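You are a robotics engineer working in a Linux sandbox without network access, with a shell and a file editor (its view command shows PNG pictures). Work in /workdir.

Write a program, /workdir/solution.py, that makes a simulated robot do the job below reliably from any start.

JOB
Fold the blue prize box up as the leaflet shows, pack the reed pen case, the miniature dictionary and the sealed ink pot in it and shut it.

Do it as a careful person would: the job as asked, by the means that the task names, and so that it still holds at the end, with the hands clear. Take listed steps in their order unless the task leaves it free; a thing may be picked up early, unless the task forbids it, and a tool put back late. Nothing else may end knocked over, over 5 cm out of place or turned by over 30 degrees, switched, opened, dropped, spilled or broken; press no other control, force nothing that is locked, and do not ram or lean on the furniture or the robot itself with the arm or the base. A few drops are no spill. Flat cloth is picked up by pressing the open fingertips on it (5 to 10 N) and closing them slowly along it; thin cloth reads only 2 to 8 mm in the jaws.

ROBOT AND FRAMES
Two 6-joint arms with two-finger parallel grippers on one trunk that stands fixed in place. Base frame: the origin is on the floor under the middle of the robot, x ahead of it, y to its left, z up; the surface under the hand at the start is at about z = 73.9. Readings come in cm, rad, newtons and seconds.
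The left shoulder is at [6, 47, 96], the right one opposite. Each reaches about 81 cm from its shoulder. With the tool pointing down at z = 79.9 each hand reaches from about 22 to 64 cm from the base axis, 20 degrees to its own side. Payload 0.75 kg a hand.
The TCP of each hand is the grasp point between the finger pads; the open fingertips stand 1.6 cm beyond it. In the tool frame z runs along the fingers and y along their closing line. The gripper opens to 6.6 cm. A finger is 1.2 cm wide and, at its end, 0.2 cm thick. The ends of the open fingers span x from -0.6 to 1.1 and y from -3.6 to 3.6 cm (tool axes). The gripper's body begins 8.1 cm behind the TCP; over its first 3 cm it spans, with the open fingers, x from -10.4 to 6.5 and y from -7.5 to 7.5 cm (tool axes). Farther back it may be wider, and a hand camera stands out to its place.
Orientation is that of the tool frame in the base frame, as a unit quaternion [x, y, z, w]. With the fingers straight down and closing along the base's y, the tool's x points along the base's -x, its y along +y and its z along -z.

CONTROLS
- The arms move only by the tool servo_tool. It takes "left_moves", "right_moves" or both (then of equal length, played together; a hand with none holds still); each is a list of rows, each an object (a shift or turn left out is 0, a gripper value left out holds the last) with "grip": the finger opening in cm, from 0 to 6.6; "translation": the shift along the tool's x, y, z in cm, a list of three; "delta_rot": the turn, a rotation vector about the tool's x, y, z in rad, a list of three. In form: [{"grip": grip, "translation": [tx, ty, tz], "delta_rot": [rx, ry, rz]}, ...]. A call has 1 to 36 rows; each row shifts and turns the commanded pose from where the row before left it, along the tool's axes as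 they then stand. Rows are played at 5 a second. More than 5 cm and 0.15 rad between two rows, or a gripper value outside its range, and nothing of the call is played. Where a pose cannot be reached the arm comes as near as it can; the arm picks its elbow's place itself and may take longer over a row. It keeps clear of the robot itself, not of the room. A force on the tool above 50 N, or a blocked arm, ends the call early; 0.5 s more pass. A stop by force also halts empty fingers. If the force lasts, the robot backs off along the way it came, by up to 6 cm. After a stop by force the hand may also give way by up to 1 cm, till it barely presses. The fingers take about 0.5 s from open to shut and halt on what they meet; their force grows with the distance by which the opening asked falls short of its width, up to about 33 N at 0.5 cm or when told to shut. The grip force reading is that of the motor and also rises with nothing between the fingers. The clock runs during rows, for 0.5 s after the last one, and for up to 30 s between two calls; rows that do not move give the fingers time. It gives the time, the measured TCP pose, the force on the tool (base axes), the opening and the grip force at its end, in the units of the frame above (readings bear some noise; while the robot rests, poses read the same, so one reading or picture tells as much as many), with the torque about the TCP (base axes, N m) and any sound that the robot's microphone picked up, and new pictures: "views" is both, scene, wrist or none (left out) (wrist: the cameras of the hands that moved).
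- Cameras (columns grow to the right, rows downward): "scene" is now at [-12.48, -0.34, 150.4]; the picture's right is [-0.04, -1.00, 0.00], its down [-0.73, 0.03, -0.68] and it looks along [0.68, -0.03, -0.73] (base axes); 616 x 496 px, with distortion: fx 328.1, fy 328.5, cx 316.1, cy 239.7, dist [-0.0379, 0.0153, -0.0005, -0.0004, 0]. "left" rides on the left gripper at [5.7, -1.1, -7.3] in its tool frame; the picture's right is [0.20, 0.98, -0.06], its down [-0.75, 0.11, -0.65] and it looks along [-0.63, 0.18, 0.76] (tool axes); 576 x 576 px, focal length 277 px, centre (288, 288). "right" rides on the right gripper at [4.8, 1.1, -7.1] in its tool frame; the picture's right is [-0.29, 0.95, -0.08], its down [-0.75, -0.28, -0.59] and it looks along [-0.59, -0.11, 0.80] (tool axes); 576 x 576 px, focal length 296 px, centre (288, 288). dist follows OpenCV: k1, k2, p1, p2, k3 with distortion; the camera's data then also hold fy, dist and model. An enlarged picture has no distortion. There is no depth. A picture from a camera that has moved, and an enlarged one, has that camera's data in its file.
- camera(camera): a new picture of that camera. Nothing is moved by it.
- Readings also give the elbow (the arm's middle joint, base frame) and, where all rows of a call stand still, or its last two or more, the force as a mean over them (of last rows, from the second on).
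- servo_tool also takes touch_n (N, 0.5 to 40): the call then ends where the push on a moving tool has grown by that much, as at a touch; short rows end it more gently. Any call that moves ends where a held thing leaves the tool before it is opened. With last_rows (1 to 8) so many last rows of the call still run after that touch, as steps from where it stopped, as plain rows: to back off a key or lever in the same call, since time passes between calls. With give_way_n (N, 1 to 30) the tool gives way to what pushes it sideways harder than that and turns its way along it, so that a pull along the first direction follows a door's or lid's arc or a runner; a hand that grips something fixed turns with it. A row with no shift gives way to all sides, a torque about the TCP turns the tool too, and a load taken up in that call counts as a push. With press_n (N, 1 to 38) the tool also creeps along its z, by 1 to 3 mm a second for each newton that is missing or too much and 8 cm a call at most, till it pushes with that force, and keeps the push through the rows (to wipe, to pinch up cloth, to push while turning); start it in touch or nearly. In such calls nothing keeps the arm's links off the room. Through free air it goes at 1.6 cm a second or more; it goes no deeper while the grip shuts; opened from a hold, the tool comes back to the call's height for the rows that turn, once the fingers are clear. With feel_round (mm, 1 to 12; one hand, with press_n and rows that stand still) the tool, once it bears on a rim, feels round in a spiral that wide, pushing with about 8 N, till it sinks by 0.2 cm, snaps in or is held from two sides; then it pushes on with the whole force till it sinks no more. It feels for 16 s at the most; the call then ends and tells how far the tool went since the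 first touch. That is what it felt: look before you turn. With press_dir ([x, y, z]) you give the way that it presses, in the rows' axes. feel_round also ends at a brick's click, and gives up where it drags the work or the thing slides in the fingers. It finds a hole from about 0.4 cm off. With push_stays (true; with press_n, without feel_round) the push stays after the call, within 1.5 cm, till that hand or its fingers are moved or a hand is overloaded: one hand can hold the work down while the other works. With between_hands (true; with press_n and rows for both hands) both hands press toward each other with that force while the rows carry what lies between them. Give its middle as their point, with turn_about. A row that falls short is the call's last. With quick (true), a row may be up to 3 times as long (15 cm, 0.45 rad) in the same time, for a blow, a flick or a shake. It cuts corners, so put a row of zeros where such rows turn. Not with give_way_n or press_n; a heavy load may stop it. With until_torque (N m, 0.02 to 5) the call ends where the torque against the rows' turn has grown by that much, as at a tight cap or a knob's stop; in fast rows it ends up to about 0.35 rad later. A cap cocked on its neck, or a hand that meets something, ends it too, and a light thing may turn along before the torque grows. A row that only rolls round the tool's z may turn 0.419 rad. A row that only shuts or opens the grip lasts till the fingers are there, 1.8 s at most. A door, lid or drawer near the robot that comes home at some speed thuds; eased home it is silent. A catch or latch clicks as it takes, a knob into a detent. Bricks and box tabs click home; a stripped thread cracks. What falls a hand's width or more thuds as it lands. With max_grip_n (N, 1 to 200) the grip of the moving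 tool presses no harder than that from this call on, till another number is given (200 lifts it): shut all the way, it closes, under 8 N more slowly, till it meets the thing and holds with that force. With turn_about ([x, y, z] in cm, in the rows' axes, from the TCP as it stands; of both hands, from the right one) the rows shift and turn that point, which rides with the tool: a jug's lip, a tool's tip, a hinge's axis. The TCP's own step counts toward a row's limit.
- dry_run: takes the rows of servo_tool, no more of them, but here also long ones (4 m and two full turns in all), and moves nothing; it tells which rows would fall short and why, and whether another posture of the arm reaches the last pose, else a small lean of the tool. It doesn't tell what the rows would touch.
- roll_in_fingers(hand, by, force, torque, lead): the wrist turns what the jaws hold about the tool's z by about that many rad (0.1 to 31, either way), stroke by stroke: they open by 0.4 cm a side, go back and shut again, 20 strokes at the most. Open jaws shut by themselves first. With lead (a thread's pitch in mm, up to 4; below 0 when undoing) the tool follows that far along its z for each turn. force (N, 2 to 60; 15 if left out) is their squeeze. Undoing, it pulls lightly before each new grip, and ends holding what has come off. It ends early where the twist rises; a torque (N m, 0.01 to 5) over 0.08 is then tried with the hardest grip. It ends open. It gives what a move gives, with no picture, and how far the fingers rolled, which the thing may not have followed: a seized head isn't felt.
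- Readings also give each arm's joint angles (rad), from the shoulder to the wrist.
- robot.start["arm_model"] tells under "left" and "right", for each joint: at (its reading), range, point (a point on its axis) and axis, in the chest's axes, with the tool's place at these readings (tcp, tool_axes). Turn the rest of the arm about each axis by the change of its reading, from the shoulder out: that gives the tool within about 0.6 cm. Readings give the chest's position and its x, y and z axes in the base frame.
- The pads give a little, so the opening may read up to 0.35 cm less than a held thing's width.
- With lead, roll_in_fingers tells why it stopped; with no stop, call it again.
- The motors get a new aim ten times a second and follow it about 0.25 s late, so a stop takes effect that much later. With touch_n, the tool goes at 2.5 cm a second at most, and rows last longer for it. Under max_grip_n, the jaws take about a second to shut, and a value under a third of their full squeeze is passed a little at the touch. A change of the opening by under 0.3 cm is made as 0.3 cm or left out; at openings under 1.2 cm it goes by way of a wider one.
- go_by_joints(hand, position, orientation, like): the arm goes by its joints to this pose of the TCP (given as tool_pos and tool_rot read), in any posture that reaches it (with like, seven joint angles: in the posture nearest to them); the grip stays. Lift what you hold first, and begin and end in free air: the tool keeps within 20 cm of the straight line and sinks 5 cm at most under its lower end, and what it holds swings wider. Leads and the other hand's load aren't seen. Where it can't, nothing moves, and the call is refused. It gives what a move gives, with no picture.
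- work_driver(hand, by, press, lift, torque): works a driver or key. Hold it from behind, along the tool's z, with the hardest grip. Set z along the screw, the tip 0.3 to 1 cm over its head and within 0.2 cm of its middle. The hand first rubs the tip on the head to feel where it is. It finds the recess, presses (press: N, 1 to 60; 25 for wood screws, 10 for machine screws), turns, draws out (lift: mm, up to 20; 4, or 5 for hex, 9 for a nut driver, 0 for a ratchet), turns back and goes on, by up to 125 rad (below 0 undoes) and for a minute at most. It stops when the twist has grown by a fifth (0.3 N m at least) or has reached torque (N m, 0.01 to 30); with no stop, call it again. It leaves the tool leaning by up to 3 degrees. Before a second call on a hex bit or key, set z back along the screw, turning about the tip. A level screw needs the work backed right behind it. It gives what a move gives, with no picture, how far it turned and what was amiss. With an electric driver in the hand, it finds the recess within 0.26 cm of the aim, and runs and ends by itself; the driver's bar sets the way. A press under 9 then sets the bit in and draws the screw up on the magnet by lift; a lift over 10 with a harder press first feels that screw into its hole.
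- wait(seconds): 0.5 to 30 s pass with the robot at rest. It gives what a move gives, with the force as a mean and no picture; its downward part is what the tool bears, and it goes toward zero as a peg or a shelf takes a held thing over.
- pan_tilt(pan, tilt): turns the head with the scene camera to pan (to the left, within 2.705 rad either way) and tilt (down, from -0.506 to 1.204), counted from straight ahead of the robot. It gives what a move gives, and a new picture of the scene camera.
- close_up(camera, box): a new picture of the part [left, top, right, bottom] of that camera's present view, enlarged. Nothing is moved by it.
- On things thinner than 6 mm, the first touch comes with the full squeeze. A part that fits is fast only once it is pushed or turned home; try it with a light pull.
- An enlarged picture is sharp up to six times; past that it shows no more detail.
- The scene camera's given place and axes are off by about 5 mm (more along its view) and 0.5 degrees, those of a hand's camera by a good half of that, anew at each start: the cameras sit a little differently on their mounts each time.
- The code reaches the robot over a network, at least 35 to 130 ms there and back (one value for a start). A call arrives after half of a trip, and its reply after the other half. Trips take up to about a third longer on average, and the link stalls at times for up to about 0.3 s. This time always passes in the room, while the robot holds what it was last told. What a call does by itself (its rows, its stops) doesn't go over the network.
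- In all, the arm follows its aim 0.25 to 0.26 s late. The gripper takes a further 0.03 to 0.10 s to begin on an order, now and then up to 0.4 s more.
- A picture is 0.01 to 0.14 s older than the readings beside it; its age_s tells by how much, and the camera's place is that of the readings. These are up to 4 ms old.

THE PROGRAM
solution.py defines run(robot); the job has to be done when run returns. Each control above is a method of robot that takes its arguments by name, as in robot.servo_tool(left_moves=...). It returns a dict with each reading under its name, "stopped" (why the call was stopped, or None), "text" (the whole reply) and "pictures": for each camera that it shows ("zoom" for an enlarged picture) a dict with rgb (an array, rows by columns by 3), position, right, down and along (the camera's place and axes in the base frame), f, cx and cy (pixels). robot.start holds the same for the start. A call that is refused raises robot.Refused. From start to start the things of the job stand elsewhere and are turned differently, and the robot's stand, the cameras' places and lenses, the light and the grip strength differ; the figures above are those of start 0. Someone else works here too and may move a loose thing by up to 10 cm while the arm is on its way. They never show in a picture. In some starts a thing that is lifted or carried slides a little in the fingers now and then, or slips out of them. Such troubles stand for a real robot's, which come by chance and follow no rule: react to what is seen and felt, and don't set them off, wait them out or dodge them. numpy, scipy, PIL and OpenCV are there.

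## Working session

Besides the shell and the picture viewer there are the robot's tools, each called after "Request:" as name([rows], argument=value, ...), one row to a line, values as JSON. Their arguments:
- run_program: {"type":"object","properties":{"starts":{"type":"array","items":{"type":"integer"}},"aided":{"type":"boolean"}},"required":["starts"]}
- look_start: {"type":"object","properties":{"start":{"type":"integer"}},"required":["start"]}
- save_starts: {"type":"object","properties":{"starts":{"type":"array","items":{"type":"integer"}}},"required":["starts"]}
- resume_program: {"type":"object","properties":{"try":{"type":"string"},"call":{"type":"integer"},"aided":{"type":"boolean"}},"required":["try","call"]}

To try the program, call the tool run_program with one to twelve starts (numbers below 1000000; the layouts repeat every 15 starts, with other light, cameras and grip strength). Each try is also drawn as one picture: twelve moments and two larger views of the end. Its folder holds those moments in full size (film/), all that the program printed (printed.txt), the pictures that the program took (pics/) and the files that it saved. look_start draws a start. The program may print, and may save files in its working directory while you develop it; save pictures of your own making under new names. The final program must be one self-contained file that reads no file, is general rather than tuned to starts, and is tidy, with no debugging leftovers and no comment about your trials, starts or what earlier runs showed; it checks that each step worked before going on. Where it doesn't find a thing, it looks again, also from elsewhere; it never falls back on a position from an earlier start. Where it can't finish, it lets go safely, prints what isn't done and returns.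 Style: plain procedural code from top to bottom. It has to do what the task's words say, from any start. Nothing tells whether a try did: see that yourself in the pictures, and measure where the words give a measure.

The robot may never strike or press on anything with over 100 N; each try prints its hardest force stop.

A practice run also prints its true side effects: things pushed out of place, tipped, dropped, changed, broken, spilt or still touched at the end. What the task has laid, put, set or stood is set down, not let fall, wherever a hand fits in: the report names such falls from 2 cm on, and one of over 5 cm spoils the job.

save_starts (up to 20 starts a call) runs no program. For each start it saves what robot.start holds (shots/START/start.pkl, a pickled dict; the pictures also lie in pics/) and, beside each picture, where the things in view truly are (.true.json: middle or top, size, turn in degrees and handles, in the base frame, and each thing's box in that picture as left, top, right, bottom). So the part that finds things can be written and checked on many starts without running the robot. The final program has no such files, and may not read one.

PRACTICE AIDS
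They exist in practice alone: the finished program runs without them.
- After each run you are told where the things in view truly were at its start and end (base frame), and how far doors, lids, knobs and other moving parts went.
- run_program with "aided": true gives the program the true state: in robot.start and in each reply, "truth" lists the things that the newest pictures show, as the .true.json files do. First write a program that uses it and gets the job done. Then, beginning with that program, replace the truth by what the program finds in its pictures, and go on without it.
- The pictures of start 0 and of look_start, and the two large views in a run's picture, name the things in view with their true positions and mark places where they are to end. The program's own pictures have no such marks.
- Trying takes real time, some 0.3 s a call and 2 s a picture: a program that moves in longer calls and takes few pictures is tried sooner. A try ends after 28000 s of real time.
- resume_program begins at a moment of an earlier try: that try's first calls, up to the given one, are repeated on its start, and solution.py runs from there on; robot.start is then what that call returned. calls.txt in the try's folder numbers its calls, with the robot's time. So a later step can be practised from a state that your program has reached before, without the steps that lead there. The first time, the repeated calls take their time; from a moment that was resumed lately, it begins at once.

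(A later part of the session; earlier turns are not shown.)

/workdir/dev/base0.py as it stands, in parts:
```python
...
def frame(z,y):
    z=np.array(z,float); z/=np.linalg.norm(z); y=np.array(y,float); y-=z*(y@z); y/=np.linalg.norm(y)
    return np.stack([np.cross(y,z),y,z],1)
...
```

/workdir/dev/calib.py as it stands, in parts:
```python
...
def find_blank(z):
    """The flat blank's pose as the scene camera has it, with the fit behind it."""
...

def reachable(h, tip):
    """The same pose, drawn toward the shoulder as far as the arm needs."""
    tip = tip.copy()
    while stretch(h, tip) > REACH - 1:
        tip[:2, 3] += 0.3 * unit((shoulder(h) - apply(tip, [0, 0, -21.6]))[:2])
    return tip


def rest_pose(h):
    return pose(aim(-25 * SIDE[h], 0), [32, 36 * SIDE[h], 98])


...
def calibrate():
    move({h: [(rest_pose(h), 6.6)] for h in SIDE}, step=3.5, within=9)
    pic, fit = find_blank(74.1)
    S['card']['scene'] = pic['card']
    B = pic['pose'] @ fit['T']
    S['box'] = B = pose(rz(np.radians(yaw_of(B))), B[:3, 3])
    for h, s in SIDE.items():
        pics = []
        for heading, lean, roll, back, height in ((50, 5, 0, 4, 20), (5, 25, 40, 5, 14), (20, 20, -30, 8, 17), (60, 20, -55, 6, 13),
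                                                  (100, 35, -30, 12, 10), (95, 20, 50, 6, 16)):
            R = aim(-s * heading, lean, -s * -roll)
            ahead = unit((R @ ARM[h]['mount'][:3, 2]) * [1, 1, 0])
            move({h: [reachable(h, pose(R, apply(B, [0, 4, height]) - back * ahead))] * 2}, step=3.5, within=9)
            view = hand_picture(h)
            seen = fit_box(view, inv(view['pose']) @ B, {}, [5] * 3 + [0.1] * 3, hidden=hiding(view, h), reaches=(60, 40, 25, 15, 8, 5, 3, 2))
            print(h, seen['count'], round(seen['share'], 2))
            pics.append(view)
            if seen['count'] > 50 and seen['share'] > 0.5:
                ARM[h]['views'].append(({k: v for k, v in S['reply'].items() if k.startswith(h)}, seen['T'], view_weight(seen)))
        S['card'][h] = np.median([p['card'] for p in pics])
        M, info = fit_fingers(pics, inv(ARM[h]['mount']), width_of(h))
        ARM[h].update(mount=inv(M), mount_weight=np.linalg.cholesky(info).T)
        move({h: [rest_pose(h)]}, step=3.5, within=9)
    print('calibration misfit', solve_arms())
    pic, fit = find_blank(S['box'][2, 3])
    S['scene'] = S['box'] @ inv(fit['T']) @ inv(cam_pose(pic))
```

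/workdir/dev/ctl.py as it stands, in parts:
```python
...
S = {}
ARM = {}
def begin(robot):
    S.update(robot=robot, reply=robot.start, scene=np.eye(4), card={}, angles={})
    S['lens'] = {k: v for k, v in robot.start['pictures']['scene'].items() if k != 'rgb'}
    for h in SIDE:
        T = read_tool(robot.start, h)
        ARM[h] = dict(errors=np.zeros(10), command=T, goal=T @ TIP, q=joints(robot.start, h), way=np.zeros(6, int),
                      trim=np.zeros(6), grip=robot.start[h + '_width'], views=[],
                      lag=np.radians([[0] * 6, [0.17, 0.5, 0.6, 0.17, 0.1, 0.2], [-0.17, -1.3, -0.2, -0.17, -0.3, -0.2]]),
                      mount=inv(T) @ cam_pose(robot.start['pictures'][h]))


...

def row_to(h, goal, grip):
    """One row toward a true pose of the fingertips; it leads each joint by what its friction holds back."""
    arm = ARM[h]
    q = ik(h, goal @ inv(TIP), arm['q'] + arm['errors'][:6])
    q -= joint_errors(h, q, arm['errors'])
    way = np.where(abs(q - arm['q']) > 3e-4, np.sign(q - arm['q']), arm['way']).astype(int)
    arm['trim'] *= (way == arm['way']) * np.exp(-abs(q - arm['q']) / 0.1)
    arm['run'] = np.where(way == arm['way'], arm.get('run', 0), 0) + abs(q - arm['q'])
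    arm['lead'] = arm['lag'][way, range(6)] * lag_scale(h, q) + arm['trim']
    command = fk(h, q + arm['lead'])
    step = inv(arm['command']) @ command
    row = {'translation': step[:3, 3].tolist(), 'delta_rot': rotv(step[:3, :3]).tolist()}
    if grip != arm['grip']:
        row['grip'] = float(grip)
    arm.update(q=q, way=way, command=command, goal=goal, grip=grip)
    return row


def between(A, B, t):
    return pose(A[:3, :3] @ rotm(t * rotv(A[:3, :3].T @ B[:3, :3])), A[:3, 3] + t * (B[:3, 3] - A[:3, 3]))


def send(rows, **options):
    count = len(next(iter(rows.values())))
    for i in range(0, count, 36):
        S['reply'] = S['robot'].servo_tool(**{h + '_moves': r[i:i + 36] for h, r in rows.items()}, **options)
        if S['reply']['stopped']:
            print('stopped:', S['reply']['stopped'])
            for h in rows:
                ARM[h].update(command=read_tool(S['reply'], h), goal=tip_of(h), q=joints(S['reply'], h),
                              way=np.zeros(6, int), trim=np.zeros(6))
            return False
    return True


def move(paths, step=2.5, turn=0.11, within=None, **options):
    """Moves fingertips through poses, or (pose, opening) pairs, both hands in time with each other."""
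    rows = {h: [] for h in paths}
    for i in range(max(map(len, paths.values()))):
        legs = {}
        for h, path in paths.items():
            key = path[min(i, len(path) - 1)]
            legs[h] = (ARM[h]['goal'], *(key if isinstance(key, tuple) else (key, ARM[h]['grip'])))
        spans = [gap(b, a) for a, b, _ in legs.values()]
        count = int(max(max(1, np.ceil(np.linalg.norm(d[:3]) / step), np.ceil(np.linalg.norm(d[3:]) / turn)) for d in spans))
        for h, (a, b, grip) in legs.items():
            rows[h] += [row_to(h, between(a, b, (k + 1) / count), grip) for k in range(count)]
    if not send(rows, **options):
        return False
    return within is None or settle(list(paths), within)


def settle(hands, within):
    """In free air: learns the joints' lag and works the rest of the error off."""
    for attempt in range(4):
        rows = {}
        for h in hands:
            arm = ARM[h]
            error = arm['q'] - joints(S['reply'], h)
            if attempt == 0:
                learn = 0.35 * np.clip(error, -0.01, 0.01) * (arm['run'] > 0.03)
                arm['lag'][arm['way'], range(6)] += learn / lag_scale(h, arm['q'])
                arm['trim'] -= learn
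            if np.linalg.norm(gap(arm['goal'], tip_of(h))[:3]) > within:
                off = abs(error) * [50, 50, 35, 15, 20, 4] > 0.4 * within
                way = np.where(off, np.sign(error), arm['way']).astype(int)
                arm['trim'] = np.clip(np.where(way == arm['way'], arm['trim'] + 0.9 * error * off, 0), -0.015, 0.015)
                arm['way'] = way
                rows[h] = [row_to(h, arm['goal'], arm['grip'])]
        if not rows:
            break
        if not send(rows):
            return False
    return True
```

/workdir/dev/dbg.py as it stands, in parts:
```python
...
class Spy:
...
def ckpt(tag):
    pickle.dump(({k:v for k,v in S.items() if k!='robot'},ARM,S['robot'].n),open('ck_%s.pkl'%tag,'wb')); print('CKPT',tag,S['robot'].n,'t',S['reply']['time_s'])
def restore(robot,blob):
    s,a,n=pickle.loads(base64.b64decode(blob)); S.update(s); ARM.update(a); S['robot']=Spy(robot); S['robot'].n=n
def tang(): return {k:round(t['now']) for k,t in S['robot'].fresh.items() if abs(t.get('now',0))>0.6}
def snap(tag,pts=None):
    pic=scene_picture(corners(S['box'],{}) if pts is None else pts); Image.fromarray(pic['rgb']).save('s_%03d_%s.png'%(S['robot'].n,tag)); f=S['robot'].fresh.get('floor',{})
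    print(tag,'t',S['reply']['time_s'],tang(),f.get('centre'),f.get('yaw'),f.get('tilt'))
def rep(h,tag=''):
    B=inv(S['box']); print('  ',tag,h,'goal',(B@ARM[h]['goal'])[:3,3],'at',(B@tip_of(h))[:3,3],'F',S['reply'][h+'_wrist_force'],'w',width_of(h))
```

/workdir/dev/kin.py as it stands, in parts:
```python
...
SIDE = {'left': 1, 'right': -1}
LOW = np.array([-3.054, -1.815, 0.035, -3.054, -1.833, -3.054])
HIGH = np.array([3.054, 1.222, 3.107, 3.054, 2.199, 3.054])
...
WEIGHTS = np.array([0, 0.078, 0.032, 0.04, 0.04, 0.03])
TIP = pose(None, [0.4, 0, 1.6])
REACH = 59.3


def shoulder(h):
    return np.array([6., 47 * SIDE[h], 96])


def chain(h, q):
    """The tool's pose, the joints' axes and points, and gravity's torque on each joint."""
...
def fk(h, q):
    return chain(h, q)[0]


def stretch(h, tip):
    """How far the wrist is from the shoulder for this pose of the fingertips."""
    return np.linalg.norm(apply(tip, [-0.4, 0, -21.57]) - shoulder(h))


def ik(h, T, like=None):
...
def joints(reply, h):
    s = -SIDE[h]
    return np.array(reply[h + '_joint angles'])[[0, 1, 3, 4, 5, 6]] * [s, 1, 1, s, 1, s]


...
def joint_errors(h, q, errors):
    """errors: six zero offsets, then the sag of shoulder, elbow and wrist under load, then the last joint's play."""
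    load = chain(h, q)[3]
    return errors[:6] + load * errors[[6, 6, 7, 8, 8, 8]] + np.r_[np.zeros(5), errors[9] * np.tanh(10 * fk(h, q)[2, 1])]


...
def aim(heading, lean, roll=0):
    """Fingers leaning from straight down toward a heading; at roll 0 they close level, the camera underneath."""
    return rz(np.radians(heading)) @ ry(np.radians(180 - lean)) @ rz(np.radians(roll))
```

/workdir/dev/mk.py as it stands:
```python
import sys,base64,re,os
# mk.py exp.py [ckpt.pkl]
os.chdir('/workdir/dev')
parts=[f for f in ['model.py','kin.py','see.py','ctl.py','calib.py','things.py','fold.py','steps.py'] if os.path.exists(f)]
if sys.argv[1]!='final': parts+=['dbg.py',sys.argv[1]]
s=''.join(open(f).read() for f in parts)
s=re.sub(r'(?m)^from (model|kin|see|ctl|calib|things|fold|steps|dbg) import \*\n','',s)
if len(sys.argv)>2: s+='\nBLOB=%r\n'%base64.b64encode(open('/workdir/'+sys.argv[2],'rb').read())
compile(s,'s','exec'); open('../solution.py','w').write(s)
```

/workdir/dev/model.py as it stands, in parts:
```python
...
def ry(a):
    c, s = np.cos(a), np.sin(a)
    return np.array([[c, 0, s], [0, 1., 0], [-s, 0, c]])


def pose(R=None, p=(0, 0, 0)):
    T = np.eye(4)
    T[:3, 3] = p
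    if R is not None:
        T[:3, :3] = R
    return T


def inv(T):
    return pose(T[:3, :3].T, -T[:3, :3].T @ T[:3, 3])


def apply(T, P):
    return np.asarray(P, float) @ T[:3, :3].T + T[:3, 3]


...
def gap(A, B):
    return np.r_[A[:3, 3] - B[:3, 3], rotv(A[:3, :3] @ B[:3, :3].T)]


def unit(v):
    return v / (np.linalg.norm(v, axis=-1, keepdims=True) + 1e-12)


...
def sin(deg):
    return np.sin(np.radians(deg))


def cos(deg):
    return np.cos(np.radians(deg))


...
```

Request:
run_program(starts=[6], aided=true)

```text
start 6: the program ran to its end; ended at 73 s after 61 calls; force stops 0; side effects: prize is still touched; picture: runs/005_start6/film.png
truly, at the start (base frame, cm): blue prize box middle [40.3, -6.4, 74.6], turned 4.0 degrees; reed pen case middle [40.1, 31.8, 75.5], turned 10.0 degrees; blue prize box inside top [40.3, -6.2, 74.7], turned 4.0 degrees; miniature dictionary middle [50.1, -36.1, 75.8], turned -127.0 degrees; sealed ink pot middle [54.5, -25.7, 76.2], turned -128.0 degrees; blue prize box lid middle [39.2, 10.7, 74.6], turned to -0.0 degrees (shut 90.0, open 0.0); blue prize box back wall middle [39.7, 2.4, 74.6], turned to -0.0 degrees (shut 90.0, open 0.0); blue prize box left lid wing middle [29.4, 10.3, 74.6], turned to 0.0 degrees (shut 90.0, open 0.0); blue prize box left back ear middle [29.0, 1.6, 74.6], turned to 0.0 degrees (shut 90.0, open 0.0); blue prize box inner wall middle [41.3, -20.1, 74.6], turned to 0.0 degrees (shut 90.0, open 0.0); blue prize box lid flap middle [38.6, 18.5, 74.6], turned to 0.0 degrees (shut 90.0, open 0.0); blue prize box wall top middle [41.1, -17.7, 74.6], turned to -0.0 degrees (shut 90.0, open 0.0); blue prize box left side middle [29.6, -7.1, 74.6], turned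 to 0.0 degrees (shut 90.0, open 0.0); blue prize box right lid wing middle [48.9, 11.6, 74.6], turned to 0.0 degrees (shut 90.0, open 0.0); blue prize box front wall middle [40.9, -15.2, 74.6], turned to -0.0 degrees (shut 90.0, open 0.0); blue prize box right back ear middle [50.5, 3.1, 74.6], turned to 0.0 degrees (shut 90.0, open 0.0)
truly, at the end (base frame, cm): blue prize box middle [40.9, -5.9, 74.6], turned 4.0 degrees; reed pen case middle [40.1, 31.8, 75.5], turned 10.0 degrees; blue prize box inside top [40.9, -5.7, 74.7], turned 4.0 degrees; miniature dictionary middle [50.1, -36.1, 75.8], turned -127.0 degrees; sealed ink pot middle [54.5, -25.7, 76.2], turned -128.0 degrees; blue prize box right side middle [51.7, -5.1, 74.6], turned to 0.0 degrees (shut 90.0, open 0.0); blue prize box right front ear middle [52.3, -14.1, 74.6], turned to 0.0 degrees (shut 90.0, open 0.0); blue prize box front wall middle [41.5, -14.7, 74.6], turned to 0.0 degrees (shut 90.0, open 0.0); blue prize box wall top middle [41.7, -17.2, 74.6], turned to -0.0 degrees (shut 90.0, open 0.0); blue prize box inner wall middle [41.9, -19.6, 74.6], turned to -0.0 degrees (shut 90.0, open 0.0); blue prize box right back ear middle [51.0, 3.6, 74.6], turned to 0.0 degrees (shut 90.0, open 0.0); blue prize box back wall middle [40.3, 2.9, 74.6], turned to 0.0 degrees (shut 90.0, open 0.0); blue prize box left side middle [30.1, -6.7, 74.6], turned to 0.0 degrees (shut 90.0, open 0.0); blue prize box left front ear middle [30.8, -15.7, 74.6], turned to 0.0 degrees (shut 90.0, open 0.0); blue prize box left back ear middle [29.5, 2.1, 74.6], turned to 0.0 degrees (shut 90.0, open 0.0); blue prize box right lid wing middle [49.4, 12.2, 74.6], turned to 0.0 degrees (shut 90.0, open 0.0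)
truly, parts that move: blue prize box lid turns from 90 (shut) to 0 (open) degrees: -0 at the start, -0 to -0 on the way, -0 at the end; blue prize box back wall turns from 90 (shut) to 0 (open) degrees: -0 at the start, -0 to -0 on the way, 0 at the end; blue prize box left lid wing turns from 90 (shut) to 0 (open) degrees: 0 at the start, 0 to 0 on the way, 0 at the end; blue prize box left back ear turns from 90 (shut) to 0 (open) degrees: 0 at the start, 0 to 0 on the way, 0 at the end; blue prize box inner wall turns from 90 (shut) to 0 (open) degrees: 0 at the start, 0 to 0 on the way, -0 at the end; blue prize box lid flap turns from 90 (shut) to 0 (open) degrees: 0 at the start, 0 to 0 on the way, 0 at the end; blue prize box wall top turns from 90 (shut) to 0 (open) degrees: -0 at the start, -0 to -0 on the way, -0 at the end; blue prize box left side turns from 90 (shut) to 0 (open) degrees: 0 at the start, 0 to 0 on the way, 0 at the end
left 310 0.86
left 146 0.78
left 275 0.86
left 206 0.72
left 266 0.89
left 220 0.79
right 248 0.86
right 121 0.72
right 197 0.8
right 130 0.88
right 217 0.88
right 219 0.99
calibration misfit 0.5467117732160869
CKPT cal 31 t 43.3
[41.1  -6.03 74.47] 4.572618121084988 [ 0.48 -0.66  0.08 -0.   -0.    0.01] {'scene': np.float32(0.3724739), 'left': np.float32(0.33159685), 'right': np.float32(0.34798148)}
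[ 2.07 -0.16  0.19 -3.16  0.89 -1.   -0.   -0.06  0.2  -0.02] [[ 0.09  0.47  0.21  0.38  0.06  0.11]
 [-0.17 -1.29 -0.09 -0.06 -0.25 -0.5 ]]
[ 0.29 -0.48  0.76  0.92 -3.8  -0.3  -0.02 -0.02  0.31 -0.  ] [[ 0.12  0.4   0.57  0.73  0.08  0.08]
 [-0.32 -1.88 -0.4   0.14 -0.36 -0.5 ]]
    right goal [0. 0. 8.] at [ 0.05 -0.11  8.  ] F [-4.6, -5.2, 2.6] w 0.0
   1 right goal [0. 0. 8.] at [0.04 0.07 7.99] F [-5.5, -6.3, 1.7] w 0.0
    right goal [-5.  0.  2.] at [-4.92 -0.09  2.03] F [1.7, 0.7, 3.3] w 0.0
   4 right goal [-5.  0.  2.] at [-4.98  0.02  2.08] F [5.3, 5.1, -4.1] w 0.0
    right goal [-10.  -3.   2.] at [-9.99 -3.07  1.87] F [2.7, 3.2, -3.8] w 0.0
   3 right goal [-10.  -3.   2.] at [-9.96 -3.05  2.02] F [0.1, 1.0, 1.1] w 0.0
    right goal [-10.  -3.   4.] at [-10.    -2.9    3.94] F [-0.7, 0.1, -4.0] w 0.0
   2 right goal [-10.  -3.   4.] at [-9.95 -2.99  4.07] F [3.8, 4.0, -3.5] w 0.0
    right goal [ 5. -3.  2.] at [ 5.02 -3.07  2.04] F [-6.2, -4.8, 1.5] w 0.0
   0 right goal [ 5. -3.  2.] at [ 5.02 -3.07  2.04] F [-6.2, -4.8, 1.5] w 0.0
    right goal [ 6. -3.  2.] at [ 6.18 -3.11  1.95] F [-6.1, -4.8, 1.3] w 0.0
   4 right goal [ 6. -3.  2.] at [ 5.91 -3.05  1.79] F [1.5, 1.1, 1.2] w 0.0
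    right goal [ 6. -3.  1.] at [ 5.79 -3.06  0.81] F [0.7, 0.6, 2.7] w 0.0
   1 right goal [ 6. -3.  1.] at [ 6.06 -3.01  0.94] F [5.3, 3.5, -4.1] w 0.0
    right goal [ 6.  -3.   0.6] at [ 6.01 -3.04  0.54] F [-1.1, -0.3, 3.6] w 0.0
    right goal [ 6.  -3.   0.4] at [ 6.05 -3.02  0.53] F [-2.3, -2.7, 5.9] w 0.0
    right goal [ 6.  -3.   0.2] at [ 6.07 -3.    0.53] F [-5.6, -4.8, 8.6] w 0.0
    right goal [ 6. -3.  0.] at [ 6.11 -2.98  0.54] F [-7.2, -7.8, 10.5] w 0.0
    right goal [ 6.  -3.  -0.2] at [ 6.15 -2.94  0.55] F [-5.3, -4.6, 12.2] w 0.0
    right goal [ 6.  -3.  -0.5] at [ 6.47 -2.67  0.54] F [-7.8, -6.7, 11.8] w 0.0
    right goal [ 6. -3. -1.] at [ 6.66 -2.54  0.54] F [-9.0, -8.3, 15.9] w 0.0
every row is in reach
```

```bash
cd /workdir/dev
cat > t.py <<'EOF'
from dbg import *
for d in ['../runs/004_start8','../runs/004_start11']:
  s,log=pickle.load(open(d+'/log.pkl','rb'))
  for hand in SIDE:
    rows=[]
    for h,r in log:
        if h!=hand: continue
        q=joints(r,h); T,A,P,G=chain(h,q); J=np.c_[np.cross(A,T[:3,3]-P)/100,A]
        rows.append((ik(h,r['cmd'])-q,-J@np.r_[r[h+'_wrist_force'],r[h+'_ft_torque']],G))
    E,Tq,G=map(np.array,zip(*rows)); o=[]
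    for j in range(6):
        A=np.c_[E[:,j],np.ones(len(E))]; x=np.linalg.lstsq(A,Tq[:,j],rcond=None)[0]; o.append('%.0f %.2f r=%.2f sd=%.2f'%(*x,np.corrcoef(E[:,j],Tq[:,j])[0,1],Tq[:,j].std()))
    print(hand,' | '.join(o))
EOF
python3 t.py
```

```text
left -0 -0.09 r=-0.00 sd=0.57 | 1 -0.30 r=0.03 sd=1.00 | 192 -0.76 r=0.85 sd=2.34 | -6 -0.01 r=-0.14 sd=0.19 | -108 -0.44 r=-0.39 sd=1.57 | -0 -0.00 r=-0.07 sd=0.03
right 73 -0.19 r=0.46 sd=0.42 | -22 -0.41 r=-0.44 sd=0.74 | 242 0.27 r=0.84 sd=2.29 | -6 -0.02 r=-0.16 sd=0.18 | -51 -0.49 r=-0.20 sd=1.43 | -0 0.00 r=-0.04 sd=0.03
left 35 0.01 r=0.26 sd=0.48 | 11 -0.27 r=0.24 sd=0.81 | 157 -0.15 r=0.71 sd=1.92 | -9 -0.02 r=-0.22 sd=0.18 | -47 -0.21 r=-0.26 sd=1.21 | -1 -0.01 r=-0.18 sd=0.03
right 19 0.13 r=0.29 sd=0.31 | -1 -0.42 r=-0.01 sd=0.56 | 188 -1.27 r=0.69 sd=1.91 | -6 0.04 r=-0.25 sd=0.13 | -41 -0.70 r=-0.13 sd=1.20 | -0 0.01 r=-0.06 sd=0.04
```

```bash
cd /workdir/dev; python3 - <<'EOF'
s=open('ctl.py').read()
s=s.replace('''def row_to(h, goal, grip):''','''def key(tip, grip=None, push=(0, 0, 0)):
    """A waypoint: the fingertips' pose, the opening, and the force they are to exert there."""
    return tip, grip, np.array(push, float)


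def row_to(h, goal, grip, push):''')
s=s.replace('''    q -= joint_errors(h, q, arm['errors'])
    way''','''    _, axes, points, _ = chain(h, q)
    q += np.cross(axes, goal[:3, 3] - points) @ push / 100 / STIFFNESS - joint_errors(h, q, arm['errors'])
    way''')
s=s.replace("arm.update(q=q, way=way, command=command, goal=goal, grip=grip)","arm.update(q=q, way=way, command=command, goal=goal, grip=grip, push=push)")
s=s.replace("views=[],","views=[], push=np.zeros(3),")
s=s.replace("way=np.zeros(6, int), trim=np.zeros(6))","way=np.zeros(6, int), trim=np.zeros(6), push=np.zeros(3))")
s=s.replace("row_to(h, arm['goal'], arm['grip'])","row_to(h, arm['goal'], arm['grip'], arm['push'])")
a=s.index('    """Moves fingertips through'); b=s.index('    if not send(rows, **options):')
s=s[:a]+'''    """Moves fingertips through poses or waypoints, both hands in time with each other."""
    rows = {h: [] for h in paths}
    for i in range(max(map(len, paths.values()))):
        legs = {}
        for h, path in paths.items():
            point = path[min(i, len(path) - 1)]
            legs[h] = point if isinstance(point, tuple) else key(point)
        spans = [gap(leg[0], ARM[h]['goal']) for h, leg in legs.items()]
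        count = int(max(max(1, np.ceil(np.linalg.norm(d[:3]) / step), np.ceil(np.linalg.norm(d[3:]) / turn)) for d in spans))
        for h, (goal, grip, push) in legs.items():
            start, before = ARM[h]['goal'], ARM[h]['push']
            for t in np.arange(1, count + 1) / count:
                rows[h].append(row_to(h, between(start, goal, t), ARM[h]['grip'] if grip is None else grip, before + t * (push - before)))
'''+s[b:]
open('ctl.py','w').write(s)
s=open('kin.py').read()
s=s.replace("TIP = pose","STIFFNESS = np.array([50, 265, 227, 78, 37, 10.4])\nTIP = pose")
open('kin.py','w').write(s)
EOF
cat > e2.py <<'EOF'
def run(robot):
    restore(robot,BLOB); B=S['box']; RB=B[:3,:3]
    L=lambda p:B@pose(aim(-70,35,0),p)
    R=ry(np.radians(20))@aim(90,35,0)
    P=lambda u,z:B@pose(R,(u,-2,z))
    print(stretch('right',P(14,0)),stretch('left',L((-3,4,0))),R)
    move({'left':[key(L((-3,4,6)),0),L((-3,4,1.5))],'right':[key(P(14,6),0),P(14,1.2)]},within=0.2)
    move({'left':[L((-3,4,0.6)),key(L((-3,4,0.5)),push=(0,0,-10))],'right':[P(14,0.4),key(P(14,0.2),push=(0,0,-2))]},step=0.4); rep('left');rep('right'); snap('down')
    move({'right':[key(P(13.2,0.2),push=(0,0,-1)),key(P(13.1,0.2),push=RB@(-4,0,-0.5))]},step=0.3); rep('right'); snap('edge')
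    for lo,hi in((0,10),(10,30),(30,60)):
        move({'right':[key(P(8.8+4.32*cos(a),0.2+4.32*sin(a)),push=RB@(-3*cos(a),0,-3*sin(a))) for a in np.linspace(lo,hi,6)[1:]]}); rep('right'); snap('arc')
    move({'right':[P(13,4.5)]}); snap('free'); S['reply']=S['robot'].wait(seconds=10); snap('wait'); ckpt('a')
    for a in (90,110,130,150):
        top=(8.65+3.6*cos(a)+.5*sin(a),3.6*sin(a)-.5*cos(a))
        way=[P(14,3),P(14,0.8),P(12.3,1)]+[P(8.65+3.4*cos(b)+.5*sin(b),3.4*sin(b)-.5*cos(b)) for b in range(30,a+1,10)]
        move({'right':way},step=1); rep('right'); snap('hold%d'%a)
        move({'right':way[:-7:-1]+[P(14,3)]},step=1); snap('free'); S['reply']=S['robot'].wait(seconds=10); snap('wait')
    S['reply']=S['robot'].wait(seconds=30); snap('wait')
EOF
python3 mk.py e2.py runs/005_start6/ck_cal.pkl
```

```text
(no output)
```

Request:
resume_program(try="runs/005_start6", call=31, aided=true)

```text
start 6: the program crashed; ended at 45 s after 0 calls; force stops 0; side effects: none; picture: runs/006_start6/film.png
truly, at the start (base frame, cm): blue prize box middle [40.3, -6.4, 74.6], turned 4.0 degrees; reed pen case middle [40.1, 31.8, 75.5], turned 10.0 degrees; blue prize box inside top [40.3, -6.2, 74.7], turned 4.0 degrees; miniature dictionary middle [50.1, -36.1, 75.8], turned -127.0 degrees; sealed ink pot middle [54.5, -25.7, 76.2], turned -128.0 degrees; blue prize box lid middle [39.2, 10.7, 74.6], turned to -0.0 degrees (shut 90.0, open 0.0); blue prize box back wall middle [39.7, 2.4, 74.6], turned to -0.0 degrees (shut 90.0, open 0.0); blue prize box left lid wing middle [29.4, 10.3, 74.6], turned to 0.0 degrees (shut 90.0, open 0.0); blue prize box left back ear middle [29.0, 1.6, 74.6], turned to 0.0 degrees (shut 90.0, open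 0.0); blue prize box inner wall middle [41.3, -20.1, 74.6], turned to 0.0 degrees (shut 90.0, open 0.0); blue prize box lid flap middle [38.6, 18.5, 74.6], turned to 0.0 degrees (shut 90.0, open 0.0); blue prize box wall top middle [41.1, -17.7, 74.6], turned to -0.0 degrees (shut 90.0, open 0.0); blue prize box left side middle [29.6, -7.1, 74.6], turned to 0.0 degrees (shut 90.0, open 0.0); blue prize box right lid wing middle [48.9, 11.6, 74.6], turned to 0.0 degrees (shut 90.0, open 0.0); blue prize box front wall middle [40.9, -15.2, 74.6], turned to -0.0 degrees (shut 90.0, open 0.0); blue prize box right back ear middle [50.5, 3.1, 74.6], turned to 0.0 degrees (shut 90.0, open 0.0)
truly, at the end (base frame, cm): blue prize box middle [40.3, -6.4, 74.6], turned 4.0 degrees; reed pen case middle [40.1, 31.8, 75.5], turned 10.0 degrees; blue prize box inside top [40.3, -6.2, 74.7], turned 4.0 degrees; miniature dictionary middle [50.1, -36.1, 75.8], turned -127.0 degrees; sealed ink pot middle [54.5, -25.7, 76.2], turned -128.0 degrees; blue prize box inner wall middle [41.3, -20.1, 74.6], turned to 0.0 degrees (shut 90.0, open 0.0); blue prize box lid flap middle [38.6, 18.5, 74.6], turned to 0.0 degrees (shut 90.0, open 0.0); blue prize box left front ear middle [30.2, -16.1, 74.6], turned to -0.0 degrees (shut 90.0, open 0.0); blue prize box wall top middle [41.1, -17.7, 74.6], turned to -0.0 degrees (shut 90.0, open 0.0); blue prize box front wall middle [40.9, -15.2, 74.6], turned to -0.0 degrees (shut 90.0, open 0.0); blue prize box left lid wing middle [29.4, 10.3, 74.6], turned to 0.0 degrees (shut 90.0, open 0.0); blue prize box lid middle [39.2, 10.7, 74.6], turned to -0.0 degrees (shut 90.0, open 0.0); blue prize box left side middle [29.6, -7.1, 74.6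], turned to 0.0 degrees (shut 90.0, open 0.0); blue prize box right front ear middle [51.7, -14.7, 74.6], turned to -0.0 degrees (shut 90.0, open 0.0); blue prize box right lid wing middle [48.9, 11.6, 74.6], turned to 0.0 degrees (shut 90.0, open 0.0); blue prize box back wall middle [39.7, 2.4, 74.6], turned to -0.0 degrees (shut 90.0, open 0.0)
truly, parts that move: blue prize box lid turns from 90 (shut) to 0 (open) degrees: -0 at the start, -0 to -0 on the way, -0 at the end; blue prize box back wall turns from 90 (shut) to 0 (open) degrees: -0 at the start, -0 to -0 on the way, -0 at the end; blue prize box left lid wing turns from 90 (shut) to 0 (open) degrees: 0 at the start, 0 to 0 on the way, 0 at the end; blue prize box left back ear turns from 90 (shut) to 0 (open) degrees: 0 at the start, 0 to 0 on the way, 0 at the end; blue prize box inner wall turns from 90 (shut) to 0 (open) degrees: 0 at the start, 0 to 0 on the way, 0 at the end; blue prize box lid flap turns from 90 (shut) to 0 (open) degrees: 0 at the start, 0 to 0 on the way, 0 at the end; blue prize box wall top turns from 90 (shut) to 0 (open) degrees: -0 at the start, -0 to -0 on the way, -0 at the end; blue prize box left side turns from 90 (shut) to 0 (open) degrees: 0 at the start, 0 to 0 on the way, 0 at the end
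63.290817265273056 46.900569877267934 [[-0.2  -0.94 -0.28]
 [-0.82  0.    0.57]
 [-0.54  0.34 -0.77]]
Traceback (most recent call last):
  File "solution.py", line 749, in run
    move({'left':[key(L((-3,4,6)),0),L((-3,4,1.5))],'right':[key(P(14,6),0),P(14,1.2)]},within=0.2)
    ~~~~^^^^^^^^^^^^^^^^^^^^^^^^^^^^^^^^^^^^^^^^^^^^^^^^^^^^^^^^^^^^^^^^^^^^^^^^^^^^^^^^^^^^^^^^^^^
  File "solution.py", line 525, in move
    start, before = ARM[h]['goal'], ARM[h]['push']
                                    ~~~~~~^^^^^^^^
KeyError: 'push'
```

```bash
cd /workdir/dev; sed -i "s/S\['robot'\].n=n$/S['robot'].n=n\n    for h in SIDE: ARM[h].setdefault('push',np.zeros(3))/" dbg.py; sed -i 's/R=ry(np.radians(20))@aim(90,35,0)/R=ry(np.radians(14))@aim(90,38,0)/; s/(u,-2,z)/(u,-5,z)/' e2.py; python3 mk.py e2.py runs/005_start6/ck_cal.pkl
```

```text
(no output)
```

Request:
resume_program(try="runs/005_start6", call=31, aided=true)

```text
start 6: the program ran to its end; ended at 175 s after 45 calls; force stops 0; side effects: prize is still touched; picture: runs/007_start6/film.png
truly, at the start (base frame, cm): blue prize box middle [40.3, -6.4, 74.6], turned 4.0 degrees; reed pen case middle [40.1, 31.8, 75.5], turned 10.0 degrees; blue prize box inside top [40.3, -6.2, 74.7], turned 4.0 degrees; miniature dictionary middle [50.1, -36.1, 75.8], turned -127.0 degrees; sealed ink pot middle [54.5, -25.7, 76.2], turned -128.0 degrees; blue prize box lid middle [39.2, 10.7, 74.6], turned to -0.0 degrees (shut 90.0, open 0.0); blue prize box back wall middle [39.7, 2.4, 74.6], turned to -0.0 degrees (shut 90.0, open 0.0); blue prize box left lid wing middle [29.4, 10.3, 74.6], turned to 0.0 degrees (shut 90.0, open 0.0); blue prize box left back ear middle [29.0, 1.6, 74.6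], turned to 0.0 degrees (shut 90.0, open 0.0); blue prize box inner wall middle [41.3, -20.1, 74.6], turned to 0.0 degrees (shut 90.0, open 0.0); blue prize box lid flap middle [38.6, 18.5, 74.6], turned to 0.0 degrees (shut 90.0, open 0.0); blue prize box wall top middle [41.1, -17.7, 74.6], turned to -0.0 degrees (shut 90.0, open 0.0); blue prize box left side middle [29.6, -7.1, 74.6], turned to 0.0 degrees (shut 90.0, open 0.0); blue prize box right lid wing middle [48.9, 11.6, 74.6], turned to 0.0 degrees (shut 90.0, open 0.0); blue prize box front wall middle [40.9, -15.2, 74.6], turned to -0.0 degrees (shut 90.0, open 0.0); blue prize box right back ear middle [50.5, 3.1, 74.6], turned to 0.0 degrees (shut 90.0, open 0.0)
truly, at the end (base frame, cm): blue prize box middle [40.3, -6.4, 74.6], turned 4.0 degrees; reed pen case middle [40.1, 31.8, 75.5], turned 10.0 degrees; blue prize box inside top [40.3, -6.2, 74.7], turned 4.0 degrees; miniature dictionary middle [50.1, -36.1, 75.8], turned -127.0 degrees; sealed ink pot middle [54.5, -25.7, 76.2], turned -128.0 degrees; blue prize box back wall middle [39.7, 2.5, 74.6], turned to 0.0 degrees (shut 90.0, open 0.0); blue prize box left back ear middle [29.0, 1.7, 74.6], turned to 0.0 degrees (shut 90.0, open 0.0); blue prize box right front ear middle [51.7, -14.6, 74.6], turned to -0.0 degrees (shut 90.0, open 0.0); blue prize box left side middle [29.5, -7.1, 74.6], turned to 0.0 degrees (shut 90.0, open 0.0); blue prize box right side middle [51.1, -5.6, 74.6], turned to 0.0 degrees (shut 90.0, open 0.0); blue prize box lid middle [39.2, 10.7, 74.6], turned to -0.0 degrees (shut 90.0, open 0.0); blue prize box left lid wing middle [29.4, 10.3, 74.6], turned to 0.0 degrees (shut 90.0, open 0.0); blue prize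 box right back ear middle [50.5, 3.1, 74.6], turned to 0.0 degrees (shut 90.0, open 0.0); blue prize box front wall middle [40.9, -15.2, 74.6], turned to -0.0 degrees (shut 90.0, open 0.0); blue prize box left front ear middle [30.2, -16.1, 74.6], turned to -0.0 degrees (shut 90.0, open 0.0); blue prize box wall top middle [41.1, -17.6, 74.6], turned to -0.0 degrees (shut 90.0, open 0.0)
truly, parts that move: blue prize box lid turns from 90 (shut) to 0 (open) degrees: -0 at the start, -0 to -0 on the way, -0 at the end; blue prize box back wall turns from 90 (shut) to 0 (open) degrees: -0 at the start, -0 to -0 on the way, 0 at the end; blue prize box left lid wing turns from 90 (shut) to 0 (open) degrees: 0 at the start, 0 to 0 on the way, 0 at the end; blue prize box left back ear turns from 90 (shut) to 0 (open) degrees: 0 at the start, 0 to 0 on the way, 0 at the end; blue prize box inner wall turns from 90 (shut) to 0 (open) degrees: 0 at the start, 0 to 0 on the way, 0 at the end; blue prize box lid flap turns from 90 (shut) to 0 (open) degrees: 0 at the start, 0 to 0 on the way, 0 at the end; blue prize box wall top turns from 90 (shut) to 0 (open) degrees: -0 at the start, -0 to -0 on the way, -0 at the end; blue prize box left side turns from 90 (shut) to 0 (open) degrees: 0 at the start, 0 to 0 on the way, 0 at the end
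60.082664571049904 46.900569877267934 [[-0.15 -0.97 -0.19]
 [-0.79  0.    0.62]
 [-0.6   0.24 -0.76]]
   [32 49s] right hand out of reach, approached as far as the arm can: row 19 (row 19: joint 2 at its end (1 is at the shoulder); short by 1.3 cm and 0.0 rad)
    left goal [-3.   4.   0.5] at [-3.76  5.35  0.6 ] F [2.5, -2.0, 3.0] w 0.0
    right goal [14.  -5.   0.2] at [13.75 -5.05  2.72] F [4.6, 2.4, -0.5] w 0.0
down t 53.8 {} [40.3, -6.4, 74.6] 4.0 0
    right goal [13.1 -5.   0.2] at [11.57 -3.71  3.73] F [6.1, 2.3, -3.3] w 0.0
edge t 55.4 {} [40.3, -6.4, 74.6] 4.0 0
    right goal [13.05 -5.    0.95] at [11.84 -4.29  4.43] F [15.1, 6.6, -3.9] w 0.0
arc t 57.2 {} [40.3, -6.4, 74.6] 4.0 0
    right goal [12.54 -5.    2.36] at [11.76 -4.37  5.71] F [14.1, 6.7, -3.3] w 0.0
arc t 59.0 {} [40.3, -6.4, 74.6] 4.0 0
    right goal [10.96 -5.    3.94] at [10.42 -4.59  7.23] F [12.7, 5.6, -2.9] w 0.0
arc t 60.8 {} [40.3, -6.4, 74.6] 4.0 0
free t 61.9 {} [40.3, -6.4, 74.6] 4.0 0
wait t 72.7 {} [40.3, -6.4, 74.6] 4.0 0
CKPT a 50 t 72.7
    right goal [ 9.15 -5.    3.4 ] at [ 9.28 -4.89  7.28] F [11.2, 4.0, -2.6] w 0.0
hold90 t 76.3 {} [40.3, -6.4, 74.6] 4.0 0
free t 79.3 {} [40.3, -6.4, 74.6] 4.0 0
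wait t 90.1 {} [40.3, -6.4, 74.6] 4.0 0
    right goal [ 7.96 -5.    3.37] at [ 8.06 -4.95  7.21] F [10.4, 4.4, -3.5] w 0.0
hold110 t 93.9 {} [40.3, -6.4, 74.6] 4.0 0
free t 96.8 {} [40.3, -6.4, 74.6] 4.0 0
wait t 107.6 {} [40.3, -6.4, 74.6] 4.0 0
    right goal [ 6.85 -5.    2.93] at [ 7.02 -4.96  6.76] F [9.8, 3.5, -3.4] w 0.0
hold130 t 111.8 {} [40.3, -6.4, 74.6] 4.0 0
free t 114.8 {} [40.3, -6.4, 74.6] 4.0 0
wait t 125.6 {} [40.3, -6.4, 74.6] 4.0 0
    right goal [ 5.96 -5.    2.13] at [ 6.11 -4.94  5.99] F [8.9, 4.6, -3.6] w 0.0
hold150 t 130.2 {} [40.3, -6.4, 74.6] 4.0 0
free t 133.4 {} [40.3, -6.4, 74.6] 4.0 0
wait t 144.2 {} [40.3, -6.4, 74.6] 4.0 0
wait t 175.0 {} [40.3, -6.4, 74.6] 4.0 0
```

```bash
cd /workdir/dev; python3 - <<'EOF'
s=open('kin.py').read()
a=s.index('def stretch'); b=s.index('def ik(')
s=s[:a]+'''def spare(h, tip):
    """How much farther out the wrist could go for this pose of the fingertips."""
    w = apply(tip, [-0.4, 0, -21.57]) - shoulder(h)
    farthest = 30.1 + np.sqrt(max(900 - (w[2] - 5.4) ** 2, 0)) if w[2] < 5.4 else np.sqrt(60.3 ** 2 - w[2] ** 2)
    return farthest - 0.4 - np.hypot(*w[:2])


'''+s[b:]
s=s.replace("REACH = 59.3\n","")
open('kin.py','w').write(s)
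s=open('calib.py').read()
a=s.index('def reachable'); b=s.index('def rest_pose')
s=s[:a]+s[b:]
s=s.replace("- back * ahead))] * 2","- back * ahead), 1.5)] * 2")
open('calib.py','w').write(s)
s=open('ctl.py').read()
s=s.replace('''def key(''','''def reachable(h, tip, margin=0.):
    """The same pose, drawn toward the shoulder as far as the arm needs."""
    inward = unit((shoulder(h) - apply(tip, [-0.4, 0, -21.57])) * [1, 1, 0])
    return pose(None, inward * max(0, margin - spare(h, tip))) @ tip


def key(''')
s=s.replace("    q = ik(h, goal @ inv(TIP), arm","    if spare(h, goal) < -0.1:\n        print('   BEYOND', h, goal[:3, 3], spare(h, goal))\n    q = ik(h, reachable(h, goal) @ inv(TIP), arm")
s=s.replace("command = fk(h, q + arm['lead'])","command = fk(h, np.clip(q + arm['lead'], LOW + 0.005, HIGH - 0.005))")
open('ctl.py','w').write(s)
s=open('e2.py').read()
s=s.replace("    print(stretch('right',P(14,0)),stretch('left',L((-3,4,0))),R)\n","""    G=lambda p:B@pose(aim(50,0),p)
    move({'right':[G((0,2,5)),G((0,2,1.2))]},within=.3); move({'right':[key(G((0,2,.4)),push=(0,0,-4))]*2+[key(G((-.3,-2,.4)),push=(0,0,-4))]*2},step=.5); rep('right'); move({'right':[G((-.3,-2,5))]})
    pic,fit=find_blank(B[2,3]); B=pic['pose']@fit['T']; print(gap(B,S['box']),fit['count'],fit['share']); S['box']=B; RB=B[:3,:3]
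    print(spare('right',P(14,0)))
""")
open('e2.py','w').write(s)
EOF
python3 mk.py e2.py runs/005_start6/ck_cal.pkl
```

```text
(no output)
```

Request:
resume_program(try="runs/005_start6", call=31, aided=true)

```text
start 6: the program ran to its end; ended at 184 s after 51 calls; force stops 0; side effects: prize is still touched; picture: runs/008_start6/film.png
truly, at the start (base frame, cm): blue prize box middle [40.3, -6.4, 74.6], turned 4.0 degrees; reed pen case middle [40.1, 31.8, 75.5], turned 10.0 degrees; blue prize box inside top [40.3, -6.2, 74.7], turned 4.0 degrees; miniature dictionary middle [50.1, -36.1, 75.8], turned -127.0 degrees; sealed ink pot middle [54.5, -25.7, 76.2], turned -128.0 degrees; blue prize box lid middle [39.2, 10.7, 74.6], turned to -0.0 degrees (shut 90.0, open 0.0); blue prize box back wall middle [39.7, 2.4, 74.6], turned to -0.0 degrees (shut 90.0, open 0.0); blue prize box left lid wing middle [29.4, 10.3, 74.6], turned to 0.0 degrees (shut 90.0, open 0.0); blue prize box left back ear middle [29.0, 1.6, 74.6], turned to 0.0 degrees (shut 90.0, open 0.0); blue prize box inner wall middle [41.3, -20.1, 74.6], turned to 0.0 degrees (shut 90.0, open 0.0); blue prize box lid flap middle [38.6, 18.5, 74.6], turned to 0.0 degrees (shut 90.0, open 0.0); blue prize box wall top middle [41.1, -17.7, 74.6], turned to -0.0 degrees (shut 90.0, open 0.0); blue prize box left side middle [29.6, -7.1, 74.6], turned to 0.0 degrees (shut 90.0, open 0.0); blue prize box right lid wing middle [48.9, 11.6, 74.6], turned to 0.0 degrees (shut 90.0, open 0.0); blue prize box front wall middle [40.9, -15.2, 74.6], turned to -0.0 degrees (shut 90.0, open 0.0); blue prize box right back ear middle [50.5, 3.1, 74.6], turned to 0.0 degrees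 (shut 90.0, open 0.0)
truly, at the end (base frame, cm): blue prize box middle [40.4, -9.1, 74.6], turned 5.0 degrees; reed pen case middle [40.1, 31.8, 75.5], turned 10.0 degrees; blue prize box inside top [40.4, -9.0, 74.7], turned 5.0 degrees; miniature dictionary middle [50.1, -36.1, 75.8], turned -127.0 degrees; sealed ink pot middle [54.5, -25.7, 76.2], turned -128.0 degrees; blue prize box back wall middle [39.6, -0.3, 74.6], turned to 0.0 degrees (shut 90.0, open 0.0); blue prize box right front ear middle [52.0, -17.2, 74.6], turned to 0.1 degrees (shut 90.0, open 0.0); blue prize box right side middle [51.2, -8.2, 74.6], turned to 0.0 degrees (shut 90.0, open 0.0); blue prize box left back ear middle [28.9, -1.4, 74.6], turned to 0.0 degrees (shut 90.0, open 0.0); blue prize box left side middle [29.6, -10.1, 74.6], turned to 0.0 degrees (shut 90.0, open 0.0); blue prize box lid middle [38.9, 7.9, 74.6], turned to -0.0 degrees (shut 90.0, open 0.0); blue prize box front wall middle [41.2, -17.9, 74.6], turned to 0.0 degrees (shut 90.0, open 0.0); blue prize box left lid wing middle [29.1, 7.3, 74.6], turned to 0.0 degrees (shut 90.0, open 0.0); blue prize box right back ear middle [50.4, 0.6, 74.6], turned to 0.1 degrees (shut 90.0, open 0.0); blue prize box wall top middle [41.4, -20.4, 74.6], turned to -0.0 degrees (shut 90.0, open 0.0); blue prize box left front ear middle [30.5, -19.1, 74.6], turned to 0.0 degrees (shut 90.0, open 0.0)
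truly, parts that move: blue prize box lid turns from 90 (shut) to 0 (open) degrees: -0 at the start, -0 to -0 on the way, -0 at the end; blue prize box back wall turns from 90 (shut) to 0 (open) degrees: -0 at the start, -0 to -0 on the way, 0 at the end; blue prize box left lid wing turns from 90 (shut) to 0 (open) degrees: 0 at the start, 0 to 0 on the way, 0 at the end; blue prize box left back ear turns from 90 (shut) to 0 (open) degrees: 0 at the start, 0 to 0 on the way, 0 at the end; blue prize box inner wall turns from 90 (shut) to 0 (open) degrees: 0 at the start, 0 to 0 on the way, -0 at the end; blue prize box lid flap turns from 90 (shut) to 0 (open) degrees: 0 at the start, 0 to 0 on the way, 0 at the end; blue prize box wall top turns from 90 (shut) to 0 (open) degrees: -0 at the start, -0 to -0 on the way, -0 at the end; blue prize box left side turns from 90 (shut) to 0 (open) degrees: 0 at the start, 0 to 0 on the way, 0 at the end
oal [10.96 -5.    3.94] at [10.49 -4.71  3.44] F [12.0, 4.3, -3.6] w 0.0
arc t 70.6 {} [40.5, -9.2, 74.6] 5.0 0
free t 71.6 {} [40.5, -9.2, 74.6] 5.0 0
wait t 82.4 {} [40.4, -9.1, 74.6] 5.0 0
CKPT a 56 t 82.4
   BEYOND right [ 55.73 -12.45  77.48] -0.5877500051138611
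   BEYOND right [ 55.73 -12.45  76.75] -0.7784572265151439
   BEYOND right [ 55.73 -12.45  76.01] -0.9891464406178869
   BEYOND right [ 55.73 -12.45  75.28] -1.2202610859699021
   BEYOND right [ 54.88 -12.54  75.38] -0.3713129030899509
    right goal [ 9.15 -5.    3.4 ] at [ 9.24 -4.92  3.47] F [10.0, 4.1, -3.9] w 0.0
hold90 t 86.0 {} [40.4, -9.1, 74.6] 5.0 0
   BEYOND right [ 55.73 -12.45  77.48] -0.5877500051138611
free t 88.6 {} [40.4, -9.1, 74.6] 5.0 0
wait t 99.4 {} [40.4, -9.1, 74.6] 5.0 0
   BEYOND right [ 55.73 -12.45  77.48] -0.5877500051138611
   BEYOND right [ 55.73 -12.45  76.75] -0.7784572265151439
   BEYOND right [ 55.73 -12.45  76.01] -0.9891464406178869
   BEYOND right [ 55.73 -12.45  75.28] -1.2202610859699021
   BEYOND right [ 54.88 -12.54  75.38] -0.3713129030899509
    right goal [ 7.96 -5.    3.37] at [ 8.11 -4.89  3.44] F [10.5, 4.9, -3.5] w 0.0
hold110 t 103.2 {} [40.4, -9.1, 74.6] 5.0 0
   BEYOND right [ 55.73 -12.45  77.48] -0.5877500051138611
free t 106.0 {} [40.4, -9.1, 74.6] 5.0 0
wait t 116.8 {} [40.4, -9.1, 74.6] 5.0 0
   BEYOND right [ 55.73 -12.45  77.48] -0.5877500051138611
   BEYOND right [ 55.73 -12.45  76.75] -0.7784572265151439
   BEYOND right [ 55.73 -12.45  76.01] -0.9891464406178869
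   BEYOND right [ 55.73 -12.45  75.28] -1.2202610859699021
   BEYOND right [ 54.88 -12.54  75.38] -0.3713129030899509
    right goal [ 6.85 -5.    2.93] at [ 6.96 -4.82  2.91] F [8.8, 4.7, -4.1] w 0.0
hold130 t 121.0 {} [40.4, -9.1, 74.6] 5.0 0
   BEYOND right [ 55.73 -12.45  77.48] -0.5877500051138611
free t 124.0 {} [40.4, -9.1, 74.6] 5.0 0
wait t 134.8 {} [40.4, -9.1, 74.6] 5.0 0
   BEYOND right [ 55.73 -12.45  77.48] -0.5877500051138611
   BEYOND right [ 55.73 -12.45  76.75] -0.7784572265151439
   BEYOND right [ 55.73 -12.45  76.01] -0.9891464406178869
   BEYOND right [ 55.73 -12.45  75.28] -1.2202610859699021
   BEYOND right [ 54.88 -12.54  75.38] -0.3713129030899509
    right goal [ 5.96 -5.    2.13] at [ 6.09 -4.9   2.14] F [8.0, 3.1, -4.3] w 0.0
hold150 t 139.4 {} [40.4, -9.1, 74.6] 5.0 0
   BEYOND right [ 55.73 -12.45  77.48] -0.5877500051138611
free t 142.6 {} [40.4, -9.1, 74.6] 5.0 0
wait t 153.4 {} [40.4, -9.1, 74.6] 5.0 0
wait t 184.2 {} [40.4, -9.1, 74.6] 5.0 0
```

```bash
cd /workdir/dev; python3 - <<'EOF'
s=open('ctl.py').read()
s=s.replace("    if spare(h, goal) < -0.1:\n        print('   BEYOND', h, goal[:3, 3], spare(h, goal))\n","    S['short'] = min(S.get('short', 0), spare(h, goal))\n")
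s=s.replace("    count = len(next(iter(rows.values())))\n","    count = len(next(iter(rows.values())))\n    if S.get('short', 0) < -0.1:\n        print('   BEYOND', list(rows), round(S.pop('short'), 1))\n")
open('ctl.py','w').write(s)
EOF
cat > e2.py <<'EOF'
def run(robot):
    restore(robot,BLOB); B=S['box']
    G=lambda p:B@pose(aim(50,0),p)
    move({'right':[G((0,-2,5)),G((0,-2,1.2))]},within=.3); move({'right':[key(G((0,-2,.4)),push=(0,0,-4))]*2+[key(G((3.5,-2,.4)),push=(0,0,-4))]*2},step=.5); rep('right'); move({'right':[G((3.5,-2,5))]})
    pic,fit=find_blank(B[2,3]); B=pic['pose']@fit['T']; print(gap(B,S['box']),fit['count'],fit['share']); S['box']=B; RB=B[:3,:3]
    L=lambda p:B@pose(aim(-70,35,0),p)
    P=lambda u,z:B@pose(aim(0,40,90),(-u,0,z))
    move({'left':[key(L((3,4,6)),0),L((3,4,1.5))],'right':[key(P(14,6),0),P(14,1.2)]},within=0.2)
    move({'left':[L((3,4,0.6)),key(L((3,4,0.5)),push=(0,0,-10))],'right':[P(14,0.4),key(P(14,0.1),push=(0,0,-2))]},step=0.4); rep('left');rep('right'); snap('down')
    move({'right':[key(P(13.2,0.1),push=(0,0,-1)),key(P(13.1,0.1),push=RB@(4,0,-0.5))]},step=0.3); rep('right'); snap('edge')
    for lo,hi in((0,10),(10,30),(30,60)):
        move({'right':[key(P(8.7+4.32*cos(a),0.1+4.32*sin(a)),push=RB@(3*cos(a),0,-3*sin(a))) for a in np.linspace(lo,hi,6)[1:]]}); rep('right'); snap('arc')
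    move({'right':[P(14,3)]}); snap('free'); S['reply']=S['robot'].wait(seconds=10); snap('wait'); ckpt('a')
    for a in (90,110,130,150):
        way=[P(14,0.5),P(12.3,.5)]+[P(8.65+3.4*cos(b)+.3*sin(b),3.4*sin(b)-.3*cos(b)) for b in range(30,a+1,10)]
        move({'right':way},step=1); rep('right'); snap('hold%d'%a)
        move({'right':way[::-1]},step=1); snap('free'); S['reply']=S['robot'].wait(seconds=10); snap('wait')
    S['reply']=S['robot'].wait(seconds=30); snap('wait')
EOF
python3 mk.py e2.py runs/005_start6/ck_cal.pkl
```

```text
(no output)
```

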